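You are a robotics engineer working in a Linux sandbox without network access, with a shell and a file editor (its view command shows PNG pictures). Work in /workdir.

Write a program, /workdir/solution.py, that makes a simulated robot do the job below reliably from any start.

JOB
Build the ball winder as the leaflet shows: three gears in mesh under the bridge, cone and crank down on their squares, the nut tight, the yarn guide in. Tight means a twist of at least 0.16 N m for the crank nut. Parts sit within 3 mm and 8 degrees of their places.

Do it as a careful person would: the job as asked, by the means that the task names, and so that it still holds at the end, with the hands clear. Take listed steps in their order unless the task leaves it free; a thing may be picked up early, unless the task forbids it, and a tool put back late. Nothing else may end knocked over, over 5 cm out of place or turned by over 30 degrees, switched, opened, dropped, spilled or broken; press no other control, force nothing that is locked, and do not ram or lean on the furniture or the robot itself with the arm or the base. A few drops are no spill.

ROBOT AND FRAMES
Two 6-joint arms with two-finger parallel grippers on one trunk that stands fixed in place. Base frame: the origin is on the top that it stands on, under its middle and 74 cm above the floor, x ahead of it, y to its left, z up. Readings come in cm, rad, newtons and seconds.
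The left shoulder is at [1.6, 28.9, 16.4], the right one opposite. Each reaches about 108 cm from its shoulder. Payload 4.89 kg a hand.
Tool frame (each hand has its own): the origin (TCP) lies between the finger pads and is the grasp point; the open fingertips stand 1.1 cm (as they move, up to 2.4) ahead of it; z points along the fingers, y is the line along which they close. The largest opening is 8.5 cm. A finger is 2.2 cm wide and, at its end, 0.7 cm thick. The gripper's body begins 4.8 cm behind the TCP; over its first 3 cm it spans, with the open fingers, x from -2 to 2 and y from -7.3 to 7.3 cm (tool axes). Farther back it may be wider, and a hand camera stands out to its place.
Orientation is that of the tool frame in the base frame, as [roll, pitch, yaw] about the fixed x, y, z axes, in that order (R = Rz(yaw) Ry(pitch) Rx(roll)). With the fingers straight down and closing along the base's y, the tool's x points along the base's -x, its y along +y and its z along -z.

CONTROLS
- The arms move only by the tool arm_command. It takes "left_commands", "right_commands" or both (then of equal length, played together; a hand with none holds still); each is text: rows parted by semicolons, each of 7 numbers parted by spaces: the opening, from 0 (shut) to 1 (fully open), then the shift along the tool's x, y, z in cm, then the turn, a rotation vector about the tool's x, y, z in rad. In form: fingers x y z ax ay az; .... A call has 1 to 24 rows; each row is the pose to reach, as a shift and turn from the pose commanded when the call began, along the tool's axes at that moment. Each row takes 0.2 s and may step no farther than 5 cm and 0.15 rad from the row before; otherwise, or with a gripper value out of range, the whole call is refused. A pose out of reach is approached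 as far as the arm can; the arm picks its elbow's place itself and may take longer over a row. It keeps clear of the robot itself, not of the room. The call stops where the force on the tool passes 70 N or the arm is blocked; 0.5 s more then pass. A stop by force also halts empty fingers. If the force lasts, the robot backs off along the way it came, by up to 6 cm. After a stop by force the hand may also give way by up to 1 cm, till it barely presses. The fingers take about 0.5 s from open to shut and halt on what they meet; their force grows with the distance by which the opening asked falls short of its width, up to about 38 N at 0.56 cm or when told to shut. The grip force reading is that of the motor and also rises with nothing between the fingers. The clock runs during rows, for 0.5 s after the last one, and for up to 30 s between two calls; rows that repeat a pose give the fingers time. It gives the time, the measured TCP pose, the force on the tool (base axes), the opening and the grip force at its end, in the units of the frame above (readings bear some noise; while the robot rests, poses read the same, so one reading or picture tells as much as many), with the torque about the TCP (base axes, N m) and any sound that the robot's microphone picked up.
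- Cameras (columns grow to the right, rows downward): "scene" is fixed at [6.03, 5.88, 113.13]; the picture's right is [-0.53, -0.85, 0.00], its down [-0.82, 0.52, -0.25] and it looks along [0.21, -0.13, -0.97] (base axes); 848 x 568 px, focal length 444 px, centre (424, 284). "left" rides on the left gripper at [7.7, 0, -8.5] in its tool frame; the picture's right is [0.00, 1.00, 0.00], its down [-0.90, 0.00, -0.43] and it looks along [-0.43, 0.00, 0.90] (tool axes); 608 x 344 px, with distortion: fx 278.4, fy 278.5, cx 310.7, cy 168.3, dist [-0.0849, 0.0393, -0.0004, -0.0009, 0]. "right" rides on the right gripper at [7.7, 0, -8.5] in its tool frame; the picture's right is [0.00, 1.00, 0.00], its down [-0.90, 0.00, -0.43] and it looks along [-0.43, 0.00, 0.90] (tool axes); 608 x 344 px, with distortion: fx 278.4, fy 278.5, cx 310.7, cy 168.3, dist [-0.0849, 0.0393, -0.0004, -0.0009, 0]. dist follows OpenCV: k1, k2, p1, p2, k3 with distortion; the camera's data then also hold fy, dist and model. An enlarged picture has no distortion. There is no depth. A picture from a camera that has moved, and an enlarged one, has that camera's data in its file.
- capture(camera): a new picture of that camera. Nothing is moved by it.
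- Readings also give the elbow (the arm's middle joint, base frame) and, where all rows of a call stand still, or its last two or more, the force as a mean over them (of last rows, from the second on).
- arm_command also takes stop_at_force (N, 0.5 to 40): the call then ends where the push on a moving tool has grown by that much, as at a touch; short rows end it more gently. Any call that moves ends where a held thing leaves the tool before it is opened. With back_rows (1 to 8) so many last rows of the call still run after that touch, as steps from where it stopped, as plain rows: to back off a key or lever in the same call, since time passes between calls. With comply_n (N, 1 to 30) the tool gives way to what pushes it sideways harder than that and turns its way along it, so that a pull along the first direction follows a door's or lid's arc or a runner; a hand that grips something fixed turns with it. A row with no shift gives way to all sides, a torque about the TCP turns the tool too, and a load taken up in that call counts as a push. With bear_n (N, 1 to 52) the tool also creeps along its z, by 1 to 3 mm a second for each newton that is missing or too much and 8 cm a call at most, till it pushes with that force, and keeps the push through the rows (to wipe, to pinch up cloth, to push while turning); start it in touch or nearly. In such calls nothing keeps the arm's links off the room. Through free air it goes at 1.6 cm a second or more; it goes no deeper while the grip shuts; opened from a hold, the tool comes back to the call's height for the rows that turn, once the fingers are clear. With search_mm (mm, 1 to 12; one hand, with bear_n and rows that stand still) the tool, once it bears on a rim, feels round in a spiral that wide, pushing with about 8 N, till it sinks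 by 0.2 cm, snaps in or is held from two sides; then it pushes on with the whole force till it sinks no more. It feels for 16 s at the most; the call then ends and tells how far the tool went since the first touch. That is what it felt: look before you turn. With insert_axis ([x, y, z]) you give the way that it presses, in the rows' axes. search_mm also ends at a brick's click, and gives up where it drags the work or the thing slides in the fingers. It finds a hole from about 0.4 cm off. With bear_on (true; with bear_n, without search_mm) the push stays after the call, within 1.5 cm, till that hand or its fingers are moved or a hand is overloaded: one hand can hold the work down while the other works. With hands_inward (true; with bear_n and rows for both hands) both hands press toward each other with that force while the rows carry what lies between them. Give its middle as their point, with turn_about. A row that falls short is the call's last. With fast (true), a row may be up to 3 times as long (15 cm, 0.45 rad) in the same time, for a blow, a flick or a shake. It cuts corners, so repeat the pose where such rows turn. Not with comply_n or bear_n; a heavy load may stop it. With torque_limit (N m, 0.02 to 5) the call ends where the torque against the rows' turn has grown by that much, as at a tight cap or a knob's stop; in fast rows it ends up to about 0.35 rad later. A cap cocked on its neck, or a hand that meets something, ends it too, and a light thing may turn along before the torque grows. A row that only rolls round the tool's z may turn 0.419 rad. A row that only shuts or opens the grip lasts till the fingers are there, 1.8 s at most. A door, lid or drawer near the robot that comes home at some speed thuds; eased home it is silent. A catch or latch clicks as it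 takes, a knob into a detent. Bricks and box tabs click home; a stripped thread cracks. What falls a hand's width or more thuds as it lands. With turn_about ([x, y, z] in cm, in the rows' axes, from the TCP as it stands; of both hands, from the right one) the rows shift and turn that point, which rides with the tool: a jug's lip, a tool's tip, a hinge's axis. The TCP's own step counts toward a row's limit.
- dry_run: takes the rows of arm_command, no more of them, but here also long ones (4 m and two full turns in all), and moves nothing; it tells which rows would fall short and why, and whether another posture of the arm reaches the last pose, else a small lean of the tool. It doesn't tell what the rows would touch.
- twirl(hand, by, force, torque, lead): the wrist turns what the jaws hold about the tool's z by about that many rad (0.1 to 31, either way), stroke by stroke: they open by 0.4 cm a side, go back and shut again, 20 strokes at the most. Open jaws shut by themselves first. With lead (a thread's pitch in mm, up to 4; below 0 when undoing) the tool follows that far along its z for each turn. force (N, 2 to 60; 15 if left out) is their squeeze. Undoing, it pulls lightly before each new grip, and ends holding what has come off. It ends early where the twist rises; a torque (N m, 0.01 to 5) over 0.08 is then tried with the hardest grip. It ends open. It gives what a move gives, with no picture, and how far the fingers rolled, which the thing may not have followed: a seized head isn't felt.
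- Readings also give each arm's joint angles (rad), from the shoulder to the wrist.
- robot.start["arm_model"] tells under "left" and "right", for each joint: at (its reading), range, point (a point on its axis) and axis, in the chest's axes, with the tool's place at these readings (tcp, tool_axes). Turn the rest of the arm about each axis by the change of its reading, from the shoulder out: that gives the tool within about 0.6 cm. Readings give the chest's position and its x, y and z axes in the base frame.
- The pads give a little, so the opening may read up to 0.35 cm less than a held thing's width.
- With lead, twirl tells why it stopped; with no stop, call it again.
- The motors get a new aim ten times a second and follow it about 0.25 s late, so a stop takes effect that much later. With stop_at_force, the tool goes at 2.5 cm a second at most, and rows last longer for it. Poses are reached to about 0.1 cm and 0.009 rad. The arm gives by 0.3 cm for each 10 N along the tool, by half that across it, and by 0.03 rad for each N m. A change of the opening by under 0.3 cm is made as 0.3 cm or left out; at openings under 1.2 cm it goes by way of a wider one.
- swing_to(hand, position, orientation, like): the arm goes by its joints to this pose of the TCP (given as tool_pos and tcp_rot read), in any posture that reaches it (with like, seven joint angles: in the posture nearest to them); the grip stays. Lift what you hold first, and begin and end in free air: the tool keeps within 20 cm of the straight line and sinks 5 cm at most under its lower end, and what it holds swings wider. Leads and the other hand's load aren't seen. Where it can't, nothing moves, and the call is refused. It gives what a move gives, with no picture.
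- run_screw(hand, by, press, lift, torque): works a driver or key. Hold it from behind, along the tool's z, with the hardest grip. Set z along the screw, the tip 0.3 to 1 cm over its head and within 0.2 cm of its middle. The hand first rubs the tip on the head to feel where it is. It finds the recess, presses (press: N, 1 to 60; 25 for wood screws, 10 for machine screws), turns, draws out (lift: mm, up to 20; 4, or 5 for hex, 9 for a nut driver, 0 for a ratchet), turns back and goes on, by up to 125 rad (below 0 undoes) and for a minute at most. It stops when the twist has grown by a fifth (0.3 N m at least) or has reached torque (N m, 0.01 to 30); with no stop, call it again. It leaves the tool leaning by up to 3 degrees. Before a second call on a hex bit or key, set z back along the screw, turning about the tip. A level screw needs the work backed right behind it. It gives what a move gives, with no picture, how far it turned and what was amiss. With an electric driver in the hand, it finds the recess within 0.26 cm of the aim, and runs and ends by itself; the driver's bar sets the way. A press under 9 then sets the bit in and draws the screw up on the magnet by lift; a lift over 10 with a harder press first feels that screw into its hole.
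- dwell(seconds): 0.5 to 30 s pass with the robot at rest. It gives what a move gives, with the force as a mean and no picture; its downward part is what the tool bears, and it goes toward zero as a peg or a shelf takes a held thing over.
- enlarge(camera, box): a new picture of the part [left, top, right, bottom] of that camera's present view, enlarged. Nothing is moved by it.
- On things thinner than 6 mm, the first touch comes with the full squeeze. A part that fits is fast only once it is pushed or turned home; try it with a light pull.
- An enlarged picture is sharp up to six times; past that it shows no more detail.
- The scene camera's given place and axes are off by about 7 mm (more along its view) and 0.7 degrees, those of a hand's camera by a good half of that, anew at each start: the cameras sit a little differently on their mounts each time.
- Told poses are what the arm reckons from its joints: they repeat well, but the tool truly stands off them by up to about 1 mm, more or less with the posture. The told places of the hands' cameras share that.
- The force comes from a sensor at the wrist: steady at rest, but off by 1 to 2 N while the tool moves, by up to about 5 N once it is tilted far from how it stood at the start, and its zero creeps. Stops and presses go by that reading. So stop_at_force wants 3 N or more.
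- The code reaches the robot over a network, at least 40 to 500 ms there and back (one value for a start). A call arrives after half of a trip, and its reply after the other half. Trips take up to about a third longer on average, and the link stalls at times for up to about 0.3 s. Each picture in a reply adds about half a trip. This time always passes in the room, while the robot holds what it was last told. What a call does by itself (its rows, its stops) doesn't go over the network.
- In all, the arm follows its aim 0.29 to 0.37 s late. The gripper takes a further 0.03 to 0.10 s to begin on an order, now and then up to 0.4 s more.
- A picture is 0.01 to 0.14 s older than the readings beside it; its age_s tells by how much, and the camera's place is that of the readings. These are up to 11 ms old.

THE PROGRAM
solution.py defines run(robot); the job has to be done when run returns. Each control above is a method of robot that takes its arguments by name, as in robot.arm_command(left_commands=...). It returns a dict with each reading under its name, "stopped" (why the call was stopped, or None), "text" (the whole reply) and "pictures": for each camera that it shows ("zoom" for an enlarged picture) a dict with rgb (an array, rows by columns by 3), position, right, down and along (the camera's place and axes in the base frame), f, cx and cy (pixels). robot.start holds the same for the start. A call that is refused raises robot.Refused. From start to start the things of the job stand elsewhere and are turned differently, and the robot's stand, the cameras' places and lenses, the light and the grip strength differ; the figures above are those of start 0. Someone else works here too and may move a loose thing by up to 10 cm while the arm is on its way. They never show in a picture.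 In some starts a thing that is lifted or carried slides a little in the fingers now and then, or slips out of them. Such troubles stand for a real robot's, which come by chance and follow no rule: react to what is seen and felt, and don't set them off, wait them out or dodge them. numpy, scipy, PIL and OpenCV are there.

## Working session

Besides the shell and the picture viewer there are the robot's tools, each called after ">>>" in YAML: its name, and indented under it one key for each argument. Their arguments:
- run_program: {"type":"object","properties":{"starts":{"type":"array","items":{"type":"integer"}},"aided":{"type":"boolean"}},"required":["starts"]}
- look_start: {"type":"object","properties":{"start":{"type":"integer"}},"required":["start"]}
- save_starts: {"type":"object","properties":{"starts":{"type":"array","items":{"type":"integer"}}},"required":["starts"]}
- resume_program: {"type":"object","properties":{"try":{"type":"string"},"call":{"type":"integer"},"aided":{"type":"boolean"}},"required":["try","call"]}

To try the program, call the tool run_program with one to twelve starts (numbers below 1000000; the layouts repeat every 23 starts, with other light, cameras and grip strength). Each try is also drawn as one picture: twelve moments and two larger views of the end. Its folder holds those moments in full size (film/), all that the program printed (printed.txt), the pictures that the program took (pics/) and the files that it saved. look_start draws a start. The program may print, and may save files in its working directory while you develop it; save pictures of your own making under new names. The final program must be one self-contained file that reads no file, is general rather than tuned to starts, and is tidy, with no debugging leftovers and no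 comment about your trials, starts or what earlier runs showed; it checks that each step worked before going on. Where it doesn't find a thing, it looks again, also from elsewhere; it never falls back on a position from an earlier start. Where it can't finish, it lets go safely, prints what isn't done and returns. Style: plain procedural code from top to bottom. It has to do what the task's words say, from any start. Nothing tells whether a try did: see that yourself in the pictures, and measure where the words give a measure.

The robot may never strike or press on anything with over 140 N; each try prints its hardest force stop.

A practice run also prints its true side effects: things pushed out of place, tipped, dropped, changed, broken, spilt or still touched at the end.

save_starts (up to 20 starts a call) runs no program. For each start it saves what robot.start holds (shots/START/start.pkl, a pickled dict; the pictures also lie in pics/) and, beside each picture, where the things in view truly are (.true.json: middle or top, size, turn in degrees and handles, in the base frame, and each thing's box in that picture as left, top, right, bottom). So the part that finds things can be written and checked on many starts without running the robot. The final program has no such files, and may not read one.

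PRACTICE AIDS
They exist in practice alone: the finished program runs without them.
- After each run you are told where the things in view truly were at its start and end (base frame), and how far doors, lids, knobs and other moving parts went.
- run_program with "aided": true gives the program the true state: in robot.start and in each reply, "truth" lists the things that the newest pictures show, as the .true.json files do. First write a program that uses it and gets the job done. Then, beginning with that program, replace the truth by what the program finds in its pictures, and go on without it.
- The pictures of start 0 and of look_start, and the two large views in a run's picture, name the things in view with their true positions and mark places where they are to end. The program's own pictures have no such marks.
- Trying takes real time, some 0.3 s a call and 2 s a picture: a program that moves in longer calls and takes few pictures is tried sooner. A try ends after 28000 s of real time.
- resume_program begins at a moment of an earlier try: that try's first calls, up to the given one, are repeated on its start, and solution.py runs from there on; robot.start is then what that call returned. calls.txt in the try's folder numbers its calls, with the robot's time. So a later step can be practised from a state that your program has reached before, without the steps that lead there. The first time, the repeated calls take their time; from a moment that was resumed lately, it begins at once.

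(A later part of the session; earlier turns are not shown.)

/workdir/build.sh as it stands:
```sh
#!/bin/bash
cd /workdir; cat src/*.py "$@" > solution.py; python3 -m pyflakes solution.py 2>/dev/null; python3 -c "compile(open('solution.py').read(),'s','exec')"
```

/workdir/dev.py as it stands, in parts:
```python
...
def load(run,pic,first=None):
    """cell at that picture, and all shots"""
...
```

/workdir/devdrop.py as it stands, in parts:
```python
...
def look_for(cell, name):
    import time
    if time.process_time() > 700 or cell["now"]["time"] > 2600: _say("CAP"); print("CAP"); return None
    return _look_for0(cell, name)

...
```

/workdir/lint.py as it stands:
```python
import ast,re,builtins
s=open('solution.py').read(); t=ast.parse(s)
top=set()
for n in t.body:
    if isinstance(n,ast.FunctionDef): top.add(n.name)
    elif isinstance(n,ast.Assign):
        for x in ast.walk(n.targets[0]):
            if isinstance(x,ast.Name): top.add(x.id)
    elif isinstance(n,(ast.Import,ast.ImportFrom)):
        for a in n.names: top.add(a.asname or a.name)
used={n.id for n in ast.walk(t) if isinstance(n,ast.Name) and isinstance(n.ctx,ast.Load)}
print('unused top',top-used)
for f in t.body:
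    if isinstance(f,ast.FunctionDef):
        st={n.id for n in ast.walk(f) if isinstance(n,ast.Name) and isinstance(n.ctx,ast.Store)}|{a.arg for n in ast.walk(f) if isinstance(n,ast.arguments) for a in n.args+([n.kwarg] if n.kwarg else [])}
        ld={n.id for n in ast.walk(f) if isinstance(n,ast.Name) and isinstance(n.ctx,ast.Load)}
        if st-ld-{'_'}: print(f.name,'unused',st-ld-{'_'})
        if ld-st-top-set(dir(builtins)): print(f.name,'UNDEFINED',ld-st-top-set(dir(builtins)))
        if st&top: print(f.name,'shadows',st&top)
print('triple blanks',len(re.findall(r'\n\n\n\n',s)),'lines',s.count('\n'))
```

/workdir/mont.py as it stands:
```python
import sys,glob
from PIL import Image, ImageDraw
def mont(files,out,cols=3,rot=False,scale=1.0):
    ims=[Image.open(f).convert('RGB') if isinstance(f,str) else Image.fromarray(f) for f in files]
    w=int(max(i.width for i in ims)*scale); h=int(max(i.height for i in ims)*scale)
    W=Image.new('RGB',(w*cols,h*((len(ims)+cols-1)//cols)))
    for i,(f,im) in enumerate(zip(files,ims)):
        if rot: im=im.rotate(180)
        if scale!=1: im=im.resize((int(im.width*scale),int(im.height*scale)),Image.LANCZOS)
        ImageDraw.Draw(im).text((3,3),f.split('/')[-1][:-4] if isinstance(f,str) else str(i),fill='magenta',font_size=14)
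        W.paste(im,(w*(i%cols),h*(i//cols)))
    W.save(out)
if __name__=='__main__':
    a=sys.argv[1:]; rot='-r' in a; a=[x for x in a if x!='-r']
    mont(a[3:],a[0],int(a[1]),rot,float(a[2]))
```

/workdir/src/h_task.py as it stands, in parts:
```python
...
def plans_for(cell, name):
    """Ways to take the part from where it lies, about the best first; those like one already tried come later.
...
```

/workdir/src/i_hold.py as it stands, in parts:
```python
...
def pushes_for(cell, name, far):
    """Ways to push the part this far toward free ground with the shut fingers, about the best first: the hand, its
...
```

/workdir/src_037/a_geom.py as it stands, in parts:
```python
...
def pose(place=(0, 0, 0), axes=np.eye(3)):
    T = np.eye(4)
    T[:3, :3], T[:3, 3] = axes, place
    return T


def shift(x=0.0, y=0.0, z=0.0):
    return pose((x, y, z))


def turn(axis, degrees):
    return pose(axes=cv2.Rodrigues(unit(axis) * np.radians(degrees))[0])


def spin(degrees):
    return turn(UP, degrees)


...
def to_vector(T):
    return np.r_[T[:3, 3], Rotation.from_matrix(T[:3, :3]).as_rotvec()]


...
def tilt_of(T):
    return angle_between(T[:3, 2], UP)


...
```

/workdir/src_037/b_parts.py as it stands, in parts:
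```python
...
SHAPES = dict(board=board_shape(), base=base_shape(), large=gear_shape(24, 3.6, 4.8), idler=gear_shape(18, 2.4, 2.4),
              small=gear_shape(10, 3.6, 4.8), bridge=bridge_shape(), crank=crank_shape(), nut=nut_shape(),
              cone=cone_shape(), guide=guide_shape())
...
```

```bash
cd /workdir && cat > t45.py <<'EOF'
from dev import *
import sys
run,pic,name=sys.argv[1],int(sys.argv[2]),sys.argv[3]
cell,shots,L,PP=load(run,pic)
k=next(k for k in range(pic,len(PP)) if name in PP[k]['at'])
cell['at']=dict(cell['at']); cell['at'][name]=PP[k]['at'][name]
if len(sys.argv)>4:
    x,y,z,h,t=map(float,sys.argv[4:9]); cell['at'][name]=shift(x,y,z)@spin(h)@turn((0,1,0),t)
print({n:T[:3,3].round(1).tolist() for n,T in cell['at'].items()})
for it in range(3):
    print(name,cell['at'][name][:3,3],tilt_of(cell['at'][name]), to_vector(cell['at'][name])[3:]*57.3)
    t=time.time()
    for p in islice(plans_for(cell,name),3): print('  plan',(p['hand'],p['direct'],round(p['cost'],1),p['pose'][:3,3],round(p['width'],2),round(tilt_of(cell['at'][name]@p['pose']))),round(time.time()-t))
    far=max(5.0, SHAPES[name]["size"] / 2.4)
    t=time.time(); P=list(islice(pushes_for(cell,name,far),3))
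    for hand,tool,way in P: print('  push',hand,tool[1][:3,3],round(tilt_of(tool[1])),way,round(time.time()-t))
    if not P: break
    cell['at'][name]=pose(far*P[0][2])@cell['at'][name]
EOF
(python3 t45.py runs/038_start102 74 bridge 34.88 -2.01 1.45 1.5 -14.9 > o1.txt 2>&1 &
python3 t45.py runs/038_start111 41 bridge 27.81 3.52 2.22 1.3 42 > o2.txt 2>&1 &
python3 t45.py runs/038_start114 45 bridge 32.47 -1.17 2.32 0.1 46.4 > o3.txt 2>&1 & wait); cat o1.txt o2.txt o3.txt; nproc
```

```text
{'base': [27.7, -3.0, 0.0], 'board': [35.6, -3.7, -0.0], 'guide': [33.7, -34.7, 1.3], 'cone': [33.6, -24.2, 0.9], 'nut': [16.7, -19.1, 0.0], 'crank': [25.1, -30.5, 0.9], 'large': [27.7, 3.2, 2.4], 'idler': [27.8, -3.2, 2.4], 'small': [27.8, -7.5, 2.5], 'bridge': [34.9, -2.0, 1.4]}
bridge [34.88 -2.01  1.45] 14.899999999999986 [  0.195 -14.9     1.492]
  push right [ 34.764 -14.715   3.99 ] 180 [0. 1. 0.] 0
  push right [ 34.764 -14.715   3.99 ] 180 [0. 1. 0.] 0
  push left [ 34.764 -14.715   3.99 ] 180 [0. 1. 0.] 0
bridge [34.88  7.02  1.45] 14.899999999999986 [  0.195 -14.9     1.492]
  plan ('left', False, np.float64(18.9), array([0.412, 5.   , 1.997]), np.float64(3.83), 180) 5
  plan ('left', False, np.float64(18.9), array([0.305, 5.   , 1.595]), np.float64(3.83), 180) 5
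  plan ('left', False, np.float64(18.9), array([0.412, 7.5  , 1.997]), np.float64(3.83), 180) 6
  push right [34.764 -5.686  3.99 ] 180 [0. 1. 0.] 0
  push right [34.764 -5.686  3.99 ] 180 [0. 1. 0.] 0
  push right [34.764 -5.686  3.99 ] 180 [0. 1. 0.] 0
bridge [34.88  16.049  1.45 ] 14.899999999999986 [  0.195 -14.9     1.492]
  plan ('left', True, np.float64(3.7), array([ 0.   , -0.5  ,  2.492]), 3.78, 165) 1
  plan ('left', True, np.float64(4.3), array([0.   , 1.5  , 2.492]), 3.78, 165) 1
  plan ('left', True, np.float64(4.7), array([ 0.   , -2.5  ,  2.492]), 3.78, 165) 1
  push left [30.809 16.046  3.99 ] 180 [1. 0. 0.] 0
  push right [30.809 16.046  3.99 ] 180 [1. 0. 0.] 0
  push right [30.809 16.046  3.99 ] 180 [1. 0. 0.] 0
Traceback (most recent call last):
  File "/workdir/t45.py", line 5, in <module>
    k=next(k for k in range(pic,len(PP)) if name in PP[k]['at'])
StopIteration
{'base': [27.7, -2.9, 0.0], 'board': [35.6, -3.0, -0.0], 'guide': [33.6, -34.0, 1.3], 'cone': [33.5, -23.9, 0.9], 'nut': [28.8, -41.4, 0.9], 'crank': [16.1, -27.6, 0.9], 'large': [27.7, 3.3, 2.5], 'idler': [27.8, -3.1, 2.5], 'small': [27.7, -7.4, 2.5], 'bridge': [32.5, -1.2, 2.3]}
bridge [32.47 -1.17  2.32] 46.4 [-0.04  46.403  0.094]
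  plan ('right', False, np.float64(37.6), array([-2.885, -4.361,  1.972]), np.float64(1.4), 135) 17
  plan ('left', False, np.float64(39.0), array([-2.885, -4.361,  1.972]), np.float64(1.4), 135) 17
  plan ('right', False, np.float64(39.6), array([-2.904, -8.165,  1.99 ]), np.float64(1.4), 135) 17
2
```

```bash
cd /workdir && sed -i 's/time.process_time() > 700 or cell\["now"\]\["time"\] > 2600/time.process_time() > 1100 or cell["now"]["time"] > 3200/' devdrop.py && ./build.sh devdrop.py devtail.py && python3 lint.py
```

```text
unused top set()
run UNDEFINED {'refusal'}
look_for UNDEFINED {'time'}
_say UNDEFINED {'a'}
_trace UNDEFINED {'a', 'g'}
take UNDEFINED {'a'}
least_squares UNDEFINED {'a'}
refined UNDEFINED {'a'}
run UNDEFINED {'_ST', '_Rec'}
triple blanks 0 lines 1880
```

>>> run_program:
  starts: [102,111,113,114]
  aided: true

```text
start 102: the program ran to its end; ended at 1209 s after 547 calls; force stops 0; side effects: none; picture: runs/039_start102/film.png
truly, at the start (base frame, cm): large gear middle [13.0, 8.4, 2.4], turned 25.0 degrees; idler gear middle [37.4, 31.7, 2.1], turned 123.0 degrees; small gear middle [44.8, -0.8, 3.3], turned -156.0 degrees; gear bridge middle [39.2, -2.9, 2.2], turned -90.0 degrees; winding cone middle [33.7, -24.0, 4.9], turned -90.0 degrees; winder crank middle [22.9, -31.5, 3.1], turned -149.0 degrees; yarn guide middle [33.7, -34.0, 6.5], turned -90.0 degrees; crank nut middle [16.9, -18.9, 1.4], turned -95.0 degrees; ball winder leaflet middle [63.3, 1.9, 13.3], turned -91.0 degrees; winder project board middle [35.7, -3.0, 1.4], turned -90.0 degrees; winder base middle [27.7, -3.0, 4.7], turned -90.0 degrees
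truly, at the end (base frame, cm): large gear middle [27.5, 3.3, 4.7], turned 90.0 degrees; idler gear middle [27.6, -3.0, 3.5], turned 41.0 degrees; gear bridge middle [27.6, -1.1, 5.4], turned -90.0 degrees; winding cone middle [27.6, -7.3, 9.9], turned -124.0 degrees; winder crank middle [25.2, 3.3, 8.0], turned 180.0 degrees; yarn guide middle [27.7, -14.1, 7.7], turned 0.0 degrees; crank nut middle [27.6, 3.3, 8.1], turned -33.0 degrees
The winder is built.
cpu 410 s, pictures 107

start 111: the program ran to its end; ended at 1613 s after 777 calls; force stops 0; side effects: none; picture: runs/039_start111/film.png
truly, at the start (base frame, cm): idler gear middle [31.6, 31.6, 2.1], turned 17.0 degrees; small gear middle [41.5, 13.1, 3.3], turned -95.0 degrees; gear bridge middle [34.2, 2.0, 2.2], turned -90.0 degrees; winding cone middle [35.0, -17.6, 4.9], turned -97.0 degrees; winder crank middle [20.0, -19.8, 3.4], turned 2.0 degrees; yarn guide middle [28.7, -29.0, 6.5], turned -90.0 degrees; crank nut middle [23.6, -28.3, 1.9], turned 56.0 degrees; ball winder leaflet middle [58.5, 2.0, 13.3], turned -90.0 degrees
truly, at the end (base frame, cm): large gear middle [22.6, 8.2, 4.7], turned -180.0 degrees; idler gear middle [22.6, 1.8, 3.5], turned -79.0 degrees; small gear middle [22.7, -2.4, 4.7], turned 124.0 degrees; gear bridge middle [22.6, 3.9, 5.4], turned -90.0 degrees; winding cone middle [22.7, -2.5, 9.9], turned -145.0 degrees; winder crank middle [20.2, 8.2, 8.0], turned 179.0 degrees; yarn guide middle [22.7, -9.2, 7.7], turned -2.0 degrees; crank nut middle [22.6, 8.2, 8.1], turned -34.0 degrees
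The winder is built.
cpu 625 s, pictures 144

start 113: the program ran to its end; ended at 1235 s after 766 calls; force stops 0; side effects: none; picture: runs/039_start113/film.png
truly, at the start (base frame, cm): large gear middle [11.9, -4.3, 2.9], turned 83.0 degrees; small gear middle [33.4, 21.7, 3.3], turned -6.0 degrees; gear bridge middle [34.2, 2.1, 2.2], turned -90.0 degrees; winding cone middle [28.7, -19.0, 4.9], turned -90.0 degrees; yarn guide middle [28.7, -29.0, 6.5], turned -90.0 degrees; crank nut middle [24.7, -29.7, 1.9], turned 73.0 degrees; ball winder leaflet middle [58.5, 2.0, 13.3], turned -90.0 degrees; winder project board middle [30.7, 2.0, 1.4], turned -90.0 degrees
truly, at the end (base frame, cm): large gear middle [22.6, 8.1, 4.7], turned 0.0 degrees; idler gear middle [22.6, 1.7, 3.5], turned -60.0 degrees; gear bridge middle [22.6, 3.7, 5.4], turned -90.0 degrees; winding cone middle [22.6, -2.5, 9.9], turned -88.0 degrees; winder crank middle [20.2, 8.0, 8.0], turned -180.0 degrees; yarn guide middle [22.6, -9.3, 7.7], turned -1.0 degrees; crank nut middle [22.6, 8.1, 8.1], turned 34.0 degrees
The winder is built.
cpu 284 s, pictures 129

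start 114: the program ran to its end; ended at 966 s after 462 calls; force stops 0; side effects: none; picture: runs/039_start114/film.png
truly, at the start (base frame, cm): large gear middle [16.0, 25.0, 2.9], turned -30.0 degrees; idler gear middle [36.8, 30.0, 2.1], turned 37.0 degrees; small gear middle [40.7, 13.5, 3.3], turned -34.0 degrees; gear bridge middle [39.2, -2.9, 2.2], turned -90.0 degrees; winding cone middle [33.7, -24.0, 4.9], turned -90.0 degrees; winder crank middle [18.0, -28.5, 2.8], turned -20.0 degrees; yarn guide middle [33.7, -34.0, 6.5], turned -90.0 degrees; crank nut middle [28.6, -41.4, 1.9], turned -66.0 degrees; ball winder leaflet middle [63.5, -3.0, 13.3], turned -90.0 degrees; winder project board middle [35.7, -3.0, 1.4], turned -90.0 degrees; winder base middle [27.7, -3.0, 4.7], turned -90.0 degrees
truly, at the end (base frame, cm): large gear middle [27.8, 3.1, 4.7], turned 0.0 degrees; idler gear middle [27.8, -3.2, 3.5], turned -40.0 degrees; small gear middle [27.8, -7.5, 4.7], turned -90.0 degrees; gear bridge middle [27.8, -1.2, 5.4], turned -90.0 degrees; winding cone middle [27.8, -7.5, 9.9], turned -90.0 degrees; winder crank middle [25.4, 3.1, 8.0], turned 180.0 degrees; yarn guide middle [27.8, -14.3, 7.7], turned 0.0 degrees; crank nut middle [27.8, 3.1, 8.1], turned -34.0 degrees
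The winder is built.
cpu 363 s, pictures 95
```

```bash
cd /workdir && rm -rf src_039 && cp -r src src_039 && cat src/c_fit.py src/f_find.py && ./build.sh && python3 lint.py && awk 'length>120' solution.py | wc -l
```

```text
# ---------------------------------------------------------------- fitting shapes to pictures

def project(shot, points):
    q = apply(inv(shot["pose"]), points)
    return q[..., :2] / np.maximum(q[..., 2:], 0.5) * shot["f"] + (shot["cx"], shot["cy"])


def rays(shot, pixels):
    pixels = np.atleast_2d(pixels)
    way = np.c_[(pixels - (shot["cx"], shot["cy"])) / shot["f"], np.ones(len(pixels))] @ shot["pose"][:3, :3].T
    return way / np.linalg.norm(way, axis=1, keepdims=True)


def on_level(shot, pixels, z):
    way, eye = rays(shot, pixels), shot["pose"][:3, 3]
    return eye + way * ((z - eye[2]) / np.minimum(way[:, 2], -1e-3))[:, None]


def in_picture(shot, uv, border=3):
    height, width = shot["rgb"].shape[:2]
    return ((uv > border) & (uv < (width - 1 - border, height - 1 - border))).all(-1)


def sample(image, uv):
    uv = uv.astype(np.float32)
    return cv2.remap(image, uv[..., 0], uv[..., 1], cv2.INTER_LINEAR, borderMode=cv2.BORDER_REPLICATE)


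def visible_edges(shape, T, shot, others=(), most=700):
    """Edge points of the shape that this picture can show: place, tangent and weight, in the shape's frame."""
    eye = apply(inv(T), shot["pose"][:3, 3])
    f1, f2 = shape["n1"] @ eye > shape["level1"], shape["n2"] @ eye > shape["level2"]
    keep = np.nonzero((f1 != f2) | (f1 & shape["sharp"]))[0]
    keep = keep[in_picture(shot, project(shot, apply(T, shape["point"][keep])))]
    stride = 1 + len(keep) // (2 * most)
    keep = keep[::stride]
    if len(keep):
        hiding = shape["planes"] + move_planes(inv(T), [*others, *shot["hiding"]])
        keep = keep[~crosses(hiding, shape["lifted"][keep], eye[None])]
    return shape["point"][keep], shape["tangent"][keep], (shape["weight"] * np.where(f1 & f2, 0.5, 1.0))[keep] * stride


def edge_profiles(shot, points, tangents, reach):
    """The change of colour across each edge point, for steps of one pixel out to the reach."""
    uv = project(shot, points)
    along = project(shot, points + 0.01 * tangents) - uv
    along /= np.linalg.norm(along, axis=1, keepdims=True) + 1e-12
    across = np.c_[-along[:, 1], along[:, 0]]
    line = uv[:, None] + np.arange(-reach - 2, reach + 3)[:, None] * across[:, None]
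    colour = sum(sample(shot["lab"], line + s * along[:, None]) for s in (-1.5, 0, 1.5)) / 3
    return np.linalg.norm(colour[:, 2:] - colour[:, :-2], axis=2) / 2, across


def match_edges(shot, points, tangents, reach):
    """For each edge point: the way across it, the offset of the picture's edge in pixels, and how clear that is."""
    slope, across = edge_profiles(shot, points, tangents, reach)
    inner, steps = slope[:, 1:-1], np.arange(-reach, reach + 1)
    peak = (inner >= slope[:, :-2]) & (inner > slope[:, 2:])
    merit = peak * inner / (inner + 4.0) * np.exp(-1.5 * (steps / reach) ** 2)
    k, n = merit.argmax(1), np.arange(len(points))
    a, b, c = slope[n, k], slope[n, k + 1], slope[n, k + 2]
    offset = steps[k] + 0.5 * (a - c) / np.minimum(a - 2 * b + c, -1e-6)
    return across, np.clip(offset, -reach, reach), peak[n, k] * b ** 2 / (b ** 2 + 6.0)


def edge_equations(shot, T, edges, reach, centre):
    """Weighted equations for a small move of the shape (a shift, and a turn about centre), in pixels."""
    points, tangents = apply(T, edges[0]), edges[1] @ T[:3, :3].T
    across, offset, clear = match_edges(shot, points, tangents, reach)
    q = apply(inv(shot["pose"]), points)
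    way = np.c_[across, -(across * q[:, :2]).sum(1) / q[:, 2]] * (shot["f"] / q[:, 2:]) @ shot["pose"][:3, :3].T
    weight = np.sqrt(edges[2] * clear / (1 + (offset / (0.35 * reach)) ** 2))
    return np.c_[way, np.cross(points - centre, way)] * weight[:, None], offset * weight


def edge_support(shape, T, shots, others=()):
    """The share of the shape's visible edges that the pictures bear out, from 0 to 1; each direction counts alike."""
    found, total = np.zeros(4), np.full(4, 1e-9)
    for shot in shots:
        points, tangents, weight = visible_edges(shape, T, shot, others)
        if len(points):
            across, offset, clear = match_edges(shot, apply(T, points), tangents @ T[:3, :3].T, 4)
            along = project(shot, apply(T, shape["middle"] + np.array([(0, 0, 0), shape["longest"]])))
            way = np.arctan2(*across.T) - np.arctan2(*(along[1] - along[0]))
            way = np.round(way * 4 / np.pi).astype(int) % 4
            found += np.bincount(way, weight * clear * np.exp(-(offset / 1.5) ** 2), 4)
            total += np.bincount(way, weight, 4)
    return np.exp(np.average(np.log(found / total + 0.05), weights=total / (total + 0.1 * total.sum()))) - 0.05


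def edge_evidence(shape, T, shots, others):
    """How much of the pictures' edges the shape accounts for, less what it claims in vain."""
    evidence = 0.0
    for shot in shots:
        points, tangents, _ = visible_edges(shape, T, shot, others, 2000)
        if len(points):
            _, offset, clear = match_edges(shot, apply(T, points), tangents @ T[:3, :3].T, 4)
            side = 0.25 * shot["f"] / np.linalg.norm(shot["pose"][:3, 3] - (0, 0, 3) - T[:3, 3] * (1, 1, 0))
            _, tile = np.unique(project(shot, apply(T, points)) // side, axis=0, return_inverse=True)
            met = np.zeros(tile.max() + 1)
            np.maximum.at(met, tile.ravel(), clear * np.exp(-(offset / 1.5) ** 2))
            evidence += (met - 0.3).sum()
    return evidence


def moved(T, step, centre):
    return pose(centre) @ from_vector(step) @ pose(-centre) @ T


def fit_edges(shape, T, shots, slack=(0.2, 0.1, 0.05), stiff=(0, 0, 0, 0, 0, 0), others=()):
    """Move the shape until its edges lie on those of the pictures; stiff holds back single ways of moving."""
    gone, stiff = np.zeros(6), np.array(stiff, float)
    for reach_cm in slack:
        edges = [visible_edges(shape, T, shot, others) for shot in shots]
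        for _ in range(3):
            centre = apply(T, shape["middle"])
            A, b = [np.diag(stiff), np.diag([8.0] * 3 + [15.0] * 3)], [-stiff * gone, np.zeros(6)]
            for shot, seen in zip(shots, edges):
                if len(seen[0]):
                    reach = max(3, int(reach_cm * shot["f"] / np.linalg.norm(centre - shot["pose"][:3, 3]) + 0.5))
                    rows, offsets = edge_equations(shot, T, seen, reach, centre)
                    A.append(rows)
                    b.append(offsets)
            step = np.linalg.lstsq(np.vstack(A), np.concatenate(b), rcond=None)[0]
            T, gone = moved(T, step, centre), gone + step
    return T


def edge_ways(shot, T, points, tangents):
    """Which of eight directions lies across each of these edge points in the picture, and its pixels to the cm."""
    along = (project(shot, apply(T, points + 0.01 * tangents)) - project(shot, apply(T, points))) / 0.01
    return np.round(np.arctan2(along[:, 0], -along[:, 1]) * 8 / np.pi).astype(int) % 8, np.hypot(*along.T)


def edge_fields(shot, scale):
    """For eight directions, how much each pixel of the shrunk picture looks like an edge across that direction.

    The edges of the things that the picture is known to show are left out."""
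    lab = cv2.resize(shot["lab"], None, fx=scale, fy=scale, interpolation=cv2.INTER_AREA)
    gx, gy = cv2.Sobel(lab, -1, 1, 0) / 8, cv2.Sobel(lab, -1, 0, 1) / 8
    total, known, fields = (gx ** 2 + gy ** 2).sum(2) + 1e-6, np.zeros((8, *lab.shape[:2]), np.uint8), []
    for shape, T, others in shot.get("known", ()):
        points, tangents, _ = visible_edges(shape, T, shot, others, 5000)
        u, v = np.minimum((project(shot, apply(T, points)) + 0.5) * scale, np.array(lab.shape[1::-1]) - 1).astype(int).T
        known[(edge_ways(shot, T, points, tangents)[0] + np.array([[-1], [0], [1]])) % 8, v, u] = 1
    crest = total / (total + 8) * np.minimum(1, 2.5 * total / cv2.dilate(total, np.ones((3, 3)))) ** 2
    for a, explained in zip(np.arange(8) * np.pi / 8, known):
        field = crest * (((gx * np.cos(a) + gy * np.sin(a)) ** 2).sum(2) / total) ** 3
        field = np.where(cv2.dilate(explained, np.ones((3, 3))), 0.25 * field, field)
        fields.append(np.pad(cv2.GaussianBlur(field.astype(np.float32), (0, 0), 0.6), 1))
    return np.array(fields)


def best_matches(shape, guesses, shot, radius, step, others=(), ways=np.eye(3)[:2], levels=(0.0,)):
    """Slide each guess along two ways, also raised by the levels, and rate how its edges meet those of the picture.

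    Gives each one's best place as (rating, pose), the best first."""
    line = np.arange(-round(radius / step), round(radius / step) + 1) * step
    grid = np.array([(a, b) for a in line for b in line if np.hypot(a, b) <= radius + step / 2]) @ ways
    middle, eye = apply(guesses[0], shape["middle"]), shot["pose"][:3, 3]
    fine = min(1.3 / step, shot["f"] / np.linalg.norm(middle - eye))
    scale = fine * np.linalg.norm(middle - eye) / shot["f"]
    field = edge_fields(shot, scale)
    busy = cv2.GaussianBlur(field.sum(0), (0, 0), 0.18 * shape["size"] * fine)
    grid = grid[np.argsort(-sample(busy, project(shot, middle + grid)[None] * scale + 1)[0])[:2500]]
    grid = np.vstack([grid + (eye - middle - grid) * level / max(1.0, eye[2] - middle[2]) for level in levels])
    offsets, found = np.float32(grid @ shot["pose"][:3, :3]).T[..., None], []
    for T in guesses:
        points, tangents, weight = visible_edges(shape, T, shot, others, 80)
        x, y, z = np.float32(apply(inv(shot["pose"]) @ T, points)).T[:, None] + offsets
        zoom = np.float32(scale * shot["f"]) / np.maximum(z, 0.5)
        u = np.clip(x * zoom + np.float32((shot["cx"] + 0.5) * scale + 1), 0, field.shape[2] - 1).astype(np.int32)
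        v = np.clip(y * zoom + np.float32((shot["cy"] + 0.5) * scale + 1), 0, field.shape[1] - 1).astype(np.int32)
        way, length = edge_ways(shot, T, points, tangents)
        weight = np.float32(weight * length * scale / fine)
        met = field.take((np.int32(way) * field.shape[1] + v) * field.shape[2] + u) @ weight
        found.append((met.max(), weight.sum(), pose(grid[met.argmax()]) @ T))
    usual = max(total for _, total, _ in found) + 4 * shape["size"]
    return sorted(((2 * met / (total + usual), T) for met, total, T in found), key=lambda match: -match[0])


# ---------------------------------------------------------------- finding things

# For each thing: the way in Lab in which its colour stands out, by about how much, and its breadth in cm.
LOOKS = dict(base=((-0.5, -1, -0.4), 20, 9), large=((-0.2, 1, 0), 35, 7), idler=((0, 0, 1), 25, 5),
             small=((-0.2, 0, -1), 40, 3.5), bridge=((0.2, 0.6, 0.8), 10, 5), cone=((1, -0.1, -0.8), 12, 8),
             crank=((-1, 0.5, -0.1), 22, 3.5), nut=((-1, -0.2, -0.4), 28, 2.8), guide=((-0.1, 0.6, 0.8), 10, 2.8))
PALE = ("bridge", "cone", "guide")
# After how many degrees about its own axis a thing looks alike, the steps in which to try that turn while it stands
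# and while it leans, and in how many directions to lean it.
REPEATS = dict(base=(360, 4, 4, 1), large=(15, 5, 7.5, 30), idler=(20, 5, 10, 24), small=(36, 9, 12, 24),
               bridge=(360, 4, 5, 10), cone=(1, 1, 1, 48), crank=(360, 10, 12, 12), nut=(22.5, 11.25, 11.25, 24),
               guide=(180, 15, 45, 48))
LEANS = (12, 24, 36, 50, 65, 80, 90, 105, 120, 135, 150, 165)
FLAT = (0, 0, 1e5, 1e6, 1e6, 0)
GRID = np.stack(np.broadcast_arrays(*np.meshgrid(np.arange(2, 66, 0.4), np.arange(-62, 62, 0.4)), 2.0), -1)


def new_shot(cell, picture, hand):
    axes = Rotation.from_matrix(np.array([picture[k] for k in ("right", "down", "along")]).T).as_matrix()
    told = pose(picture["position"], axes)
    lab = cv2.cvtColor(picture["rgb"].astype(np.float32) / 255, cv2.COLOR_RGB2Lab)
    shot = dict(rgb=picture["rgb"], lab=cv2.GaussianBlur(lab, (0, 0), 0.8), f=picture["f"], cx=picture["cx"],
                cy=picture["cy"], hand=hand, tool=tool_pose(cell, hand), told=told, pose=told @ cell["mount"][hand])
    fingers = hand_shape(round(cell["now"][hand + "_width"], 1))["bulk"][:5]
    links = [grown(link[:2], link[2]) for h in HANDS for link in links_of(cell["arm"][h], joints_now(cell, h))[1:3]]
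    links = [planes_of(points) for points in links if in_picture(shot, project(shot, points)).any()]
    return dict(shot, hiding=move_planes(shot["tool"], fingers) + links)


def guesses_at(cell, name, spot, leans):
    """Poses in which the thing may lie at this spot with these leans. The bridge looks alike from both sides."""
    period, fine, coarse, count = REPEATS[name]
    guesses = []
    for lean in (lean for lean in leans if lean <= 90 or name != "bridge"):
        ways = np.linspace(0, 2 * np.pi, 1 + int(count * np.sin(np.radians(lean)) + 0.5), endpoint=False)
        raised = shift(0, 0, 0 if lean else dict(bridge=0.8, guide=0.4).get(name, 0))
        guesses += [raised @ resting(cell, name, spot, turn((np.cos(a), np.sin(a), 0), lean) @ spin(yaw))
                    for a, yaw in product(ways, np.arange(0, period, coarse if lean % 180 else fine))]
    return guesses


def in_shadow(solids, shot):
    """Which places of the search grid the picture shows with one of the solids before them or just behind."""
    eye, hidden = shot["pose"][:3, 3], np.zeros(GRID.shape[:2], bool)
    floor = eye + (GRID - eye) * eye[2] / (eye[2] - GRID[0, 0, 2])
    for row in range(0, len(GRID), 10):
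        ends = floor[row:row + 10].reshape(-1, 3)
        hidden[row:row + 10] = crosses([p - (0, 0, 0, 0.3) for p in solids], ends, eye[None]).reshape(-1, GRID.shape[1])
    return hidden


def peaks(contrast, free, breadth, count):
    peak = free & (contrast > 0.25) & (contrast == cv2.dilate(contrast, np.ones((int(breadth * 4) + 1,) * 2)))
    return list(GRID[peak][np.argsort(-contrast[peak])[:count]])


def likely_spots(cell, name, shot):
    """Places where the picture has a patch of about this thing's colour and breadth, or a knot of unknown edges."""
    way, usual, breadth = LOOKS[name]
    uv, known = project(shot, GRID), np.zeros(shot["rgb"].shape[:2], np.uint8)
    if "free" not in shot:
        shot["free"] = in_picture(shot, uv) & ~in_shadow(shot["hiding"] + cell["furniture"][1:], shot)
    for other, T in cell["at"].items():
        known |= silhouette(SHAPES[other], T, shot) if other not in (name, "board") else 0
    free = shot["free"] & (sample(cv2.dilate(known, np.ones((5, 5))), uv) == 0)
    if not free.any():
        return []
    value = sample(shot["lab"], uv) @ unit(way).astype(np.float32)
    value = np.where(free, value - np.median(value[free]), 0) + 128
    around = cv2.medianBlur(np.clip(value, 0, 255).astype(np.uint8), int(breadth * 4) * 2 + 1)
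    contrast = cv2.GaussianBlur((value - around) * free, (0, 0), breadth * 0.55) / usual
    spots = peaks(contrast, free, breadth, 7 if breadth < 5 else 2)
    if name in PALE:
        steep = sum((cv2.Sobel(shot["lab"], -1, *way) / 8) ** 2 for way in ((1, 0), (0, 1))).sum(2)
        edges = sample(cv2.GaussianBlur(steep / (steep + 8), (0, 0), 1.2), uv)
        free = cv2.erode(np.uint8(free), np.ones((5, 5))) > 0
        spots += peaks(cv2.GaussianBlur(edges * free, (0, 0), breadth * 1.0) / 0.4, free, breadth, 5)
    return spots


def silhouette(shape, T, shot):
    mask = np.zeros(shot["rgb"].shape[:2], np.uint8)
    for lump in shape["lumps"]:
        outline = cv2.convexHull(np.round(project(shot, apply(T, lump)) * 8).astype(np.int32))
        cv2.fillConvexPoly(mask, outline, 1, shift=3)
    return mask


def standing_out(name, T, shot):
    """How well the colours inside and around the thing's outline bear it out, from 0 to 1."""
    way, usual, _ = LOOKS[name]
    mask = silhouette(SHAPES[name], T, shot)
    band = 0.3 * shot["f"] / np.linalg.norm(T[:3, 3] - shot["pose"][:3, 3])
    away = cv2.distanceTransform(1 - mask, cv2.DIST_L2, 3)
    inside, outside = shot["lab"][mask > 0], shot["lab"][(away > band) & (away < 3 * band)]
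    if len(inside) < 30 or len(outside) < 30:
        return 0.0
    step = np.median(inside, 0) - np.median(outside, 0)
    cut = (np.median(outside, 0) + step / 2) @ unit(way)
    sorted_right = (inside @ unit(way) > cut).mean() + (outside @ unit(way) < cut).mean() - 1
    return max(0.0, sorted_right) * np.clip(step @ unit(way) / usual, 0, 1) * max(0.0, unit(step) @ unit(way)) ** 2


def sightings(cell, name, shots):
    """Where the wide pictures may show this thing: (merit, pose), the likeliest first."""
    shape, seen = SHAPES[name], []
    for shot in shots:
        others = sight_blocks(cell, [shot], name)
        for spot in likely_spots(cell, name, shot):
            radius = dict(base=9.0, bridge=8.0, cone=4.0, crank=3.5, guide=3.5).get(name, 2.0)
            guesses = guesses_at(cell, name, spot, [0])
            rating, T = best_matches(shape, guesses, shot, radius, max(0.25, radius / 14), others)[0]
            seen.append((rating * max(standing_out(name, T, shot), rating * (name in PALE)), T))
    places = []
    for merit, T in sorted(seen, key=lambda sighting: -sighting[0]):
        same = [place for place in places
                if np.linalg.norm((apply(place[1], shape["middle"]) - apply(T, shape["middle"]))[:2]) < 3]
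        if same:
            same[0][0] += 0.2 * merit
        else:
            places.append([merit, T])
    return sorted(places, key=lambda place: -place[0])


def find_board(cell, shots):
    """The board is the big sheet under the winder's base."""
    shape, best = SHAPES["board"], []
    for shot in shots:
        guesses = [pose(cell["at"]["base"][:3, 3]) @ spin(yaw) @ shift(8) for yaw in range(-12, 13, 2)]
        best.append(best_matches(shape, guesses, shot, 12, 0.5, cell["furniture"][1:])[0][1])
    fits = [fit_edges(shape, T, shots, (0.8, 0.4), FLAT, cell["furniture"][1:]) for T in best]
    return max(fits, key=lambda T: edge_support(shape, T, shots, cell["furniture"][1:]))


unused top {'run'}
run UNDEFINED {'refusal'}
triple blanks 0 lines 1734
0
```

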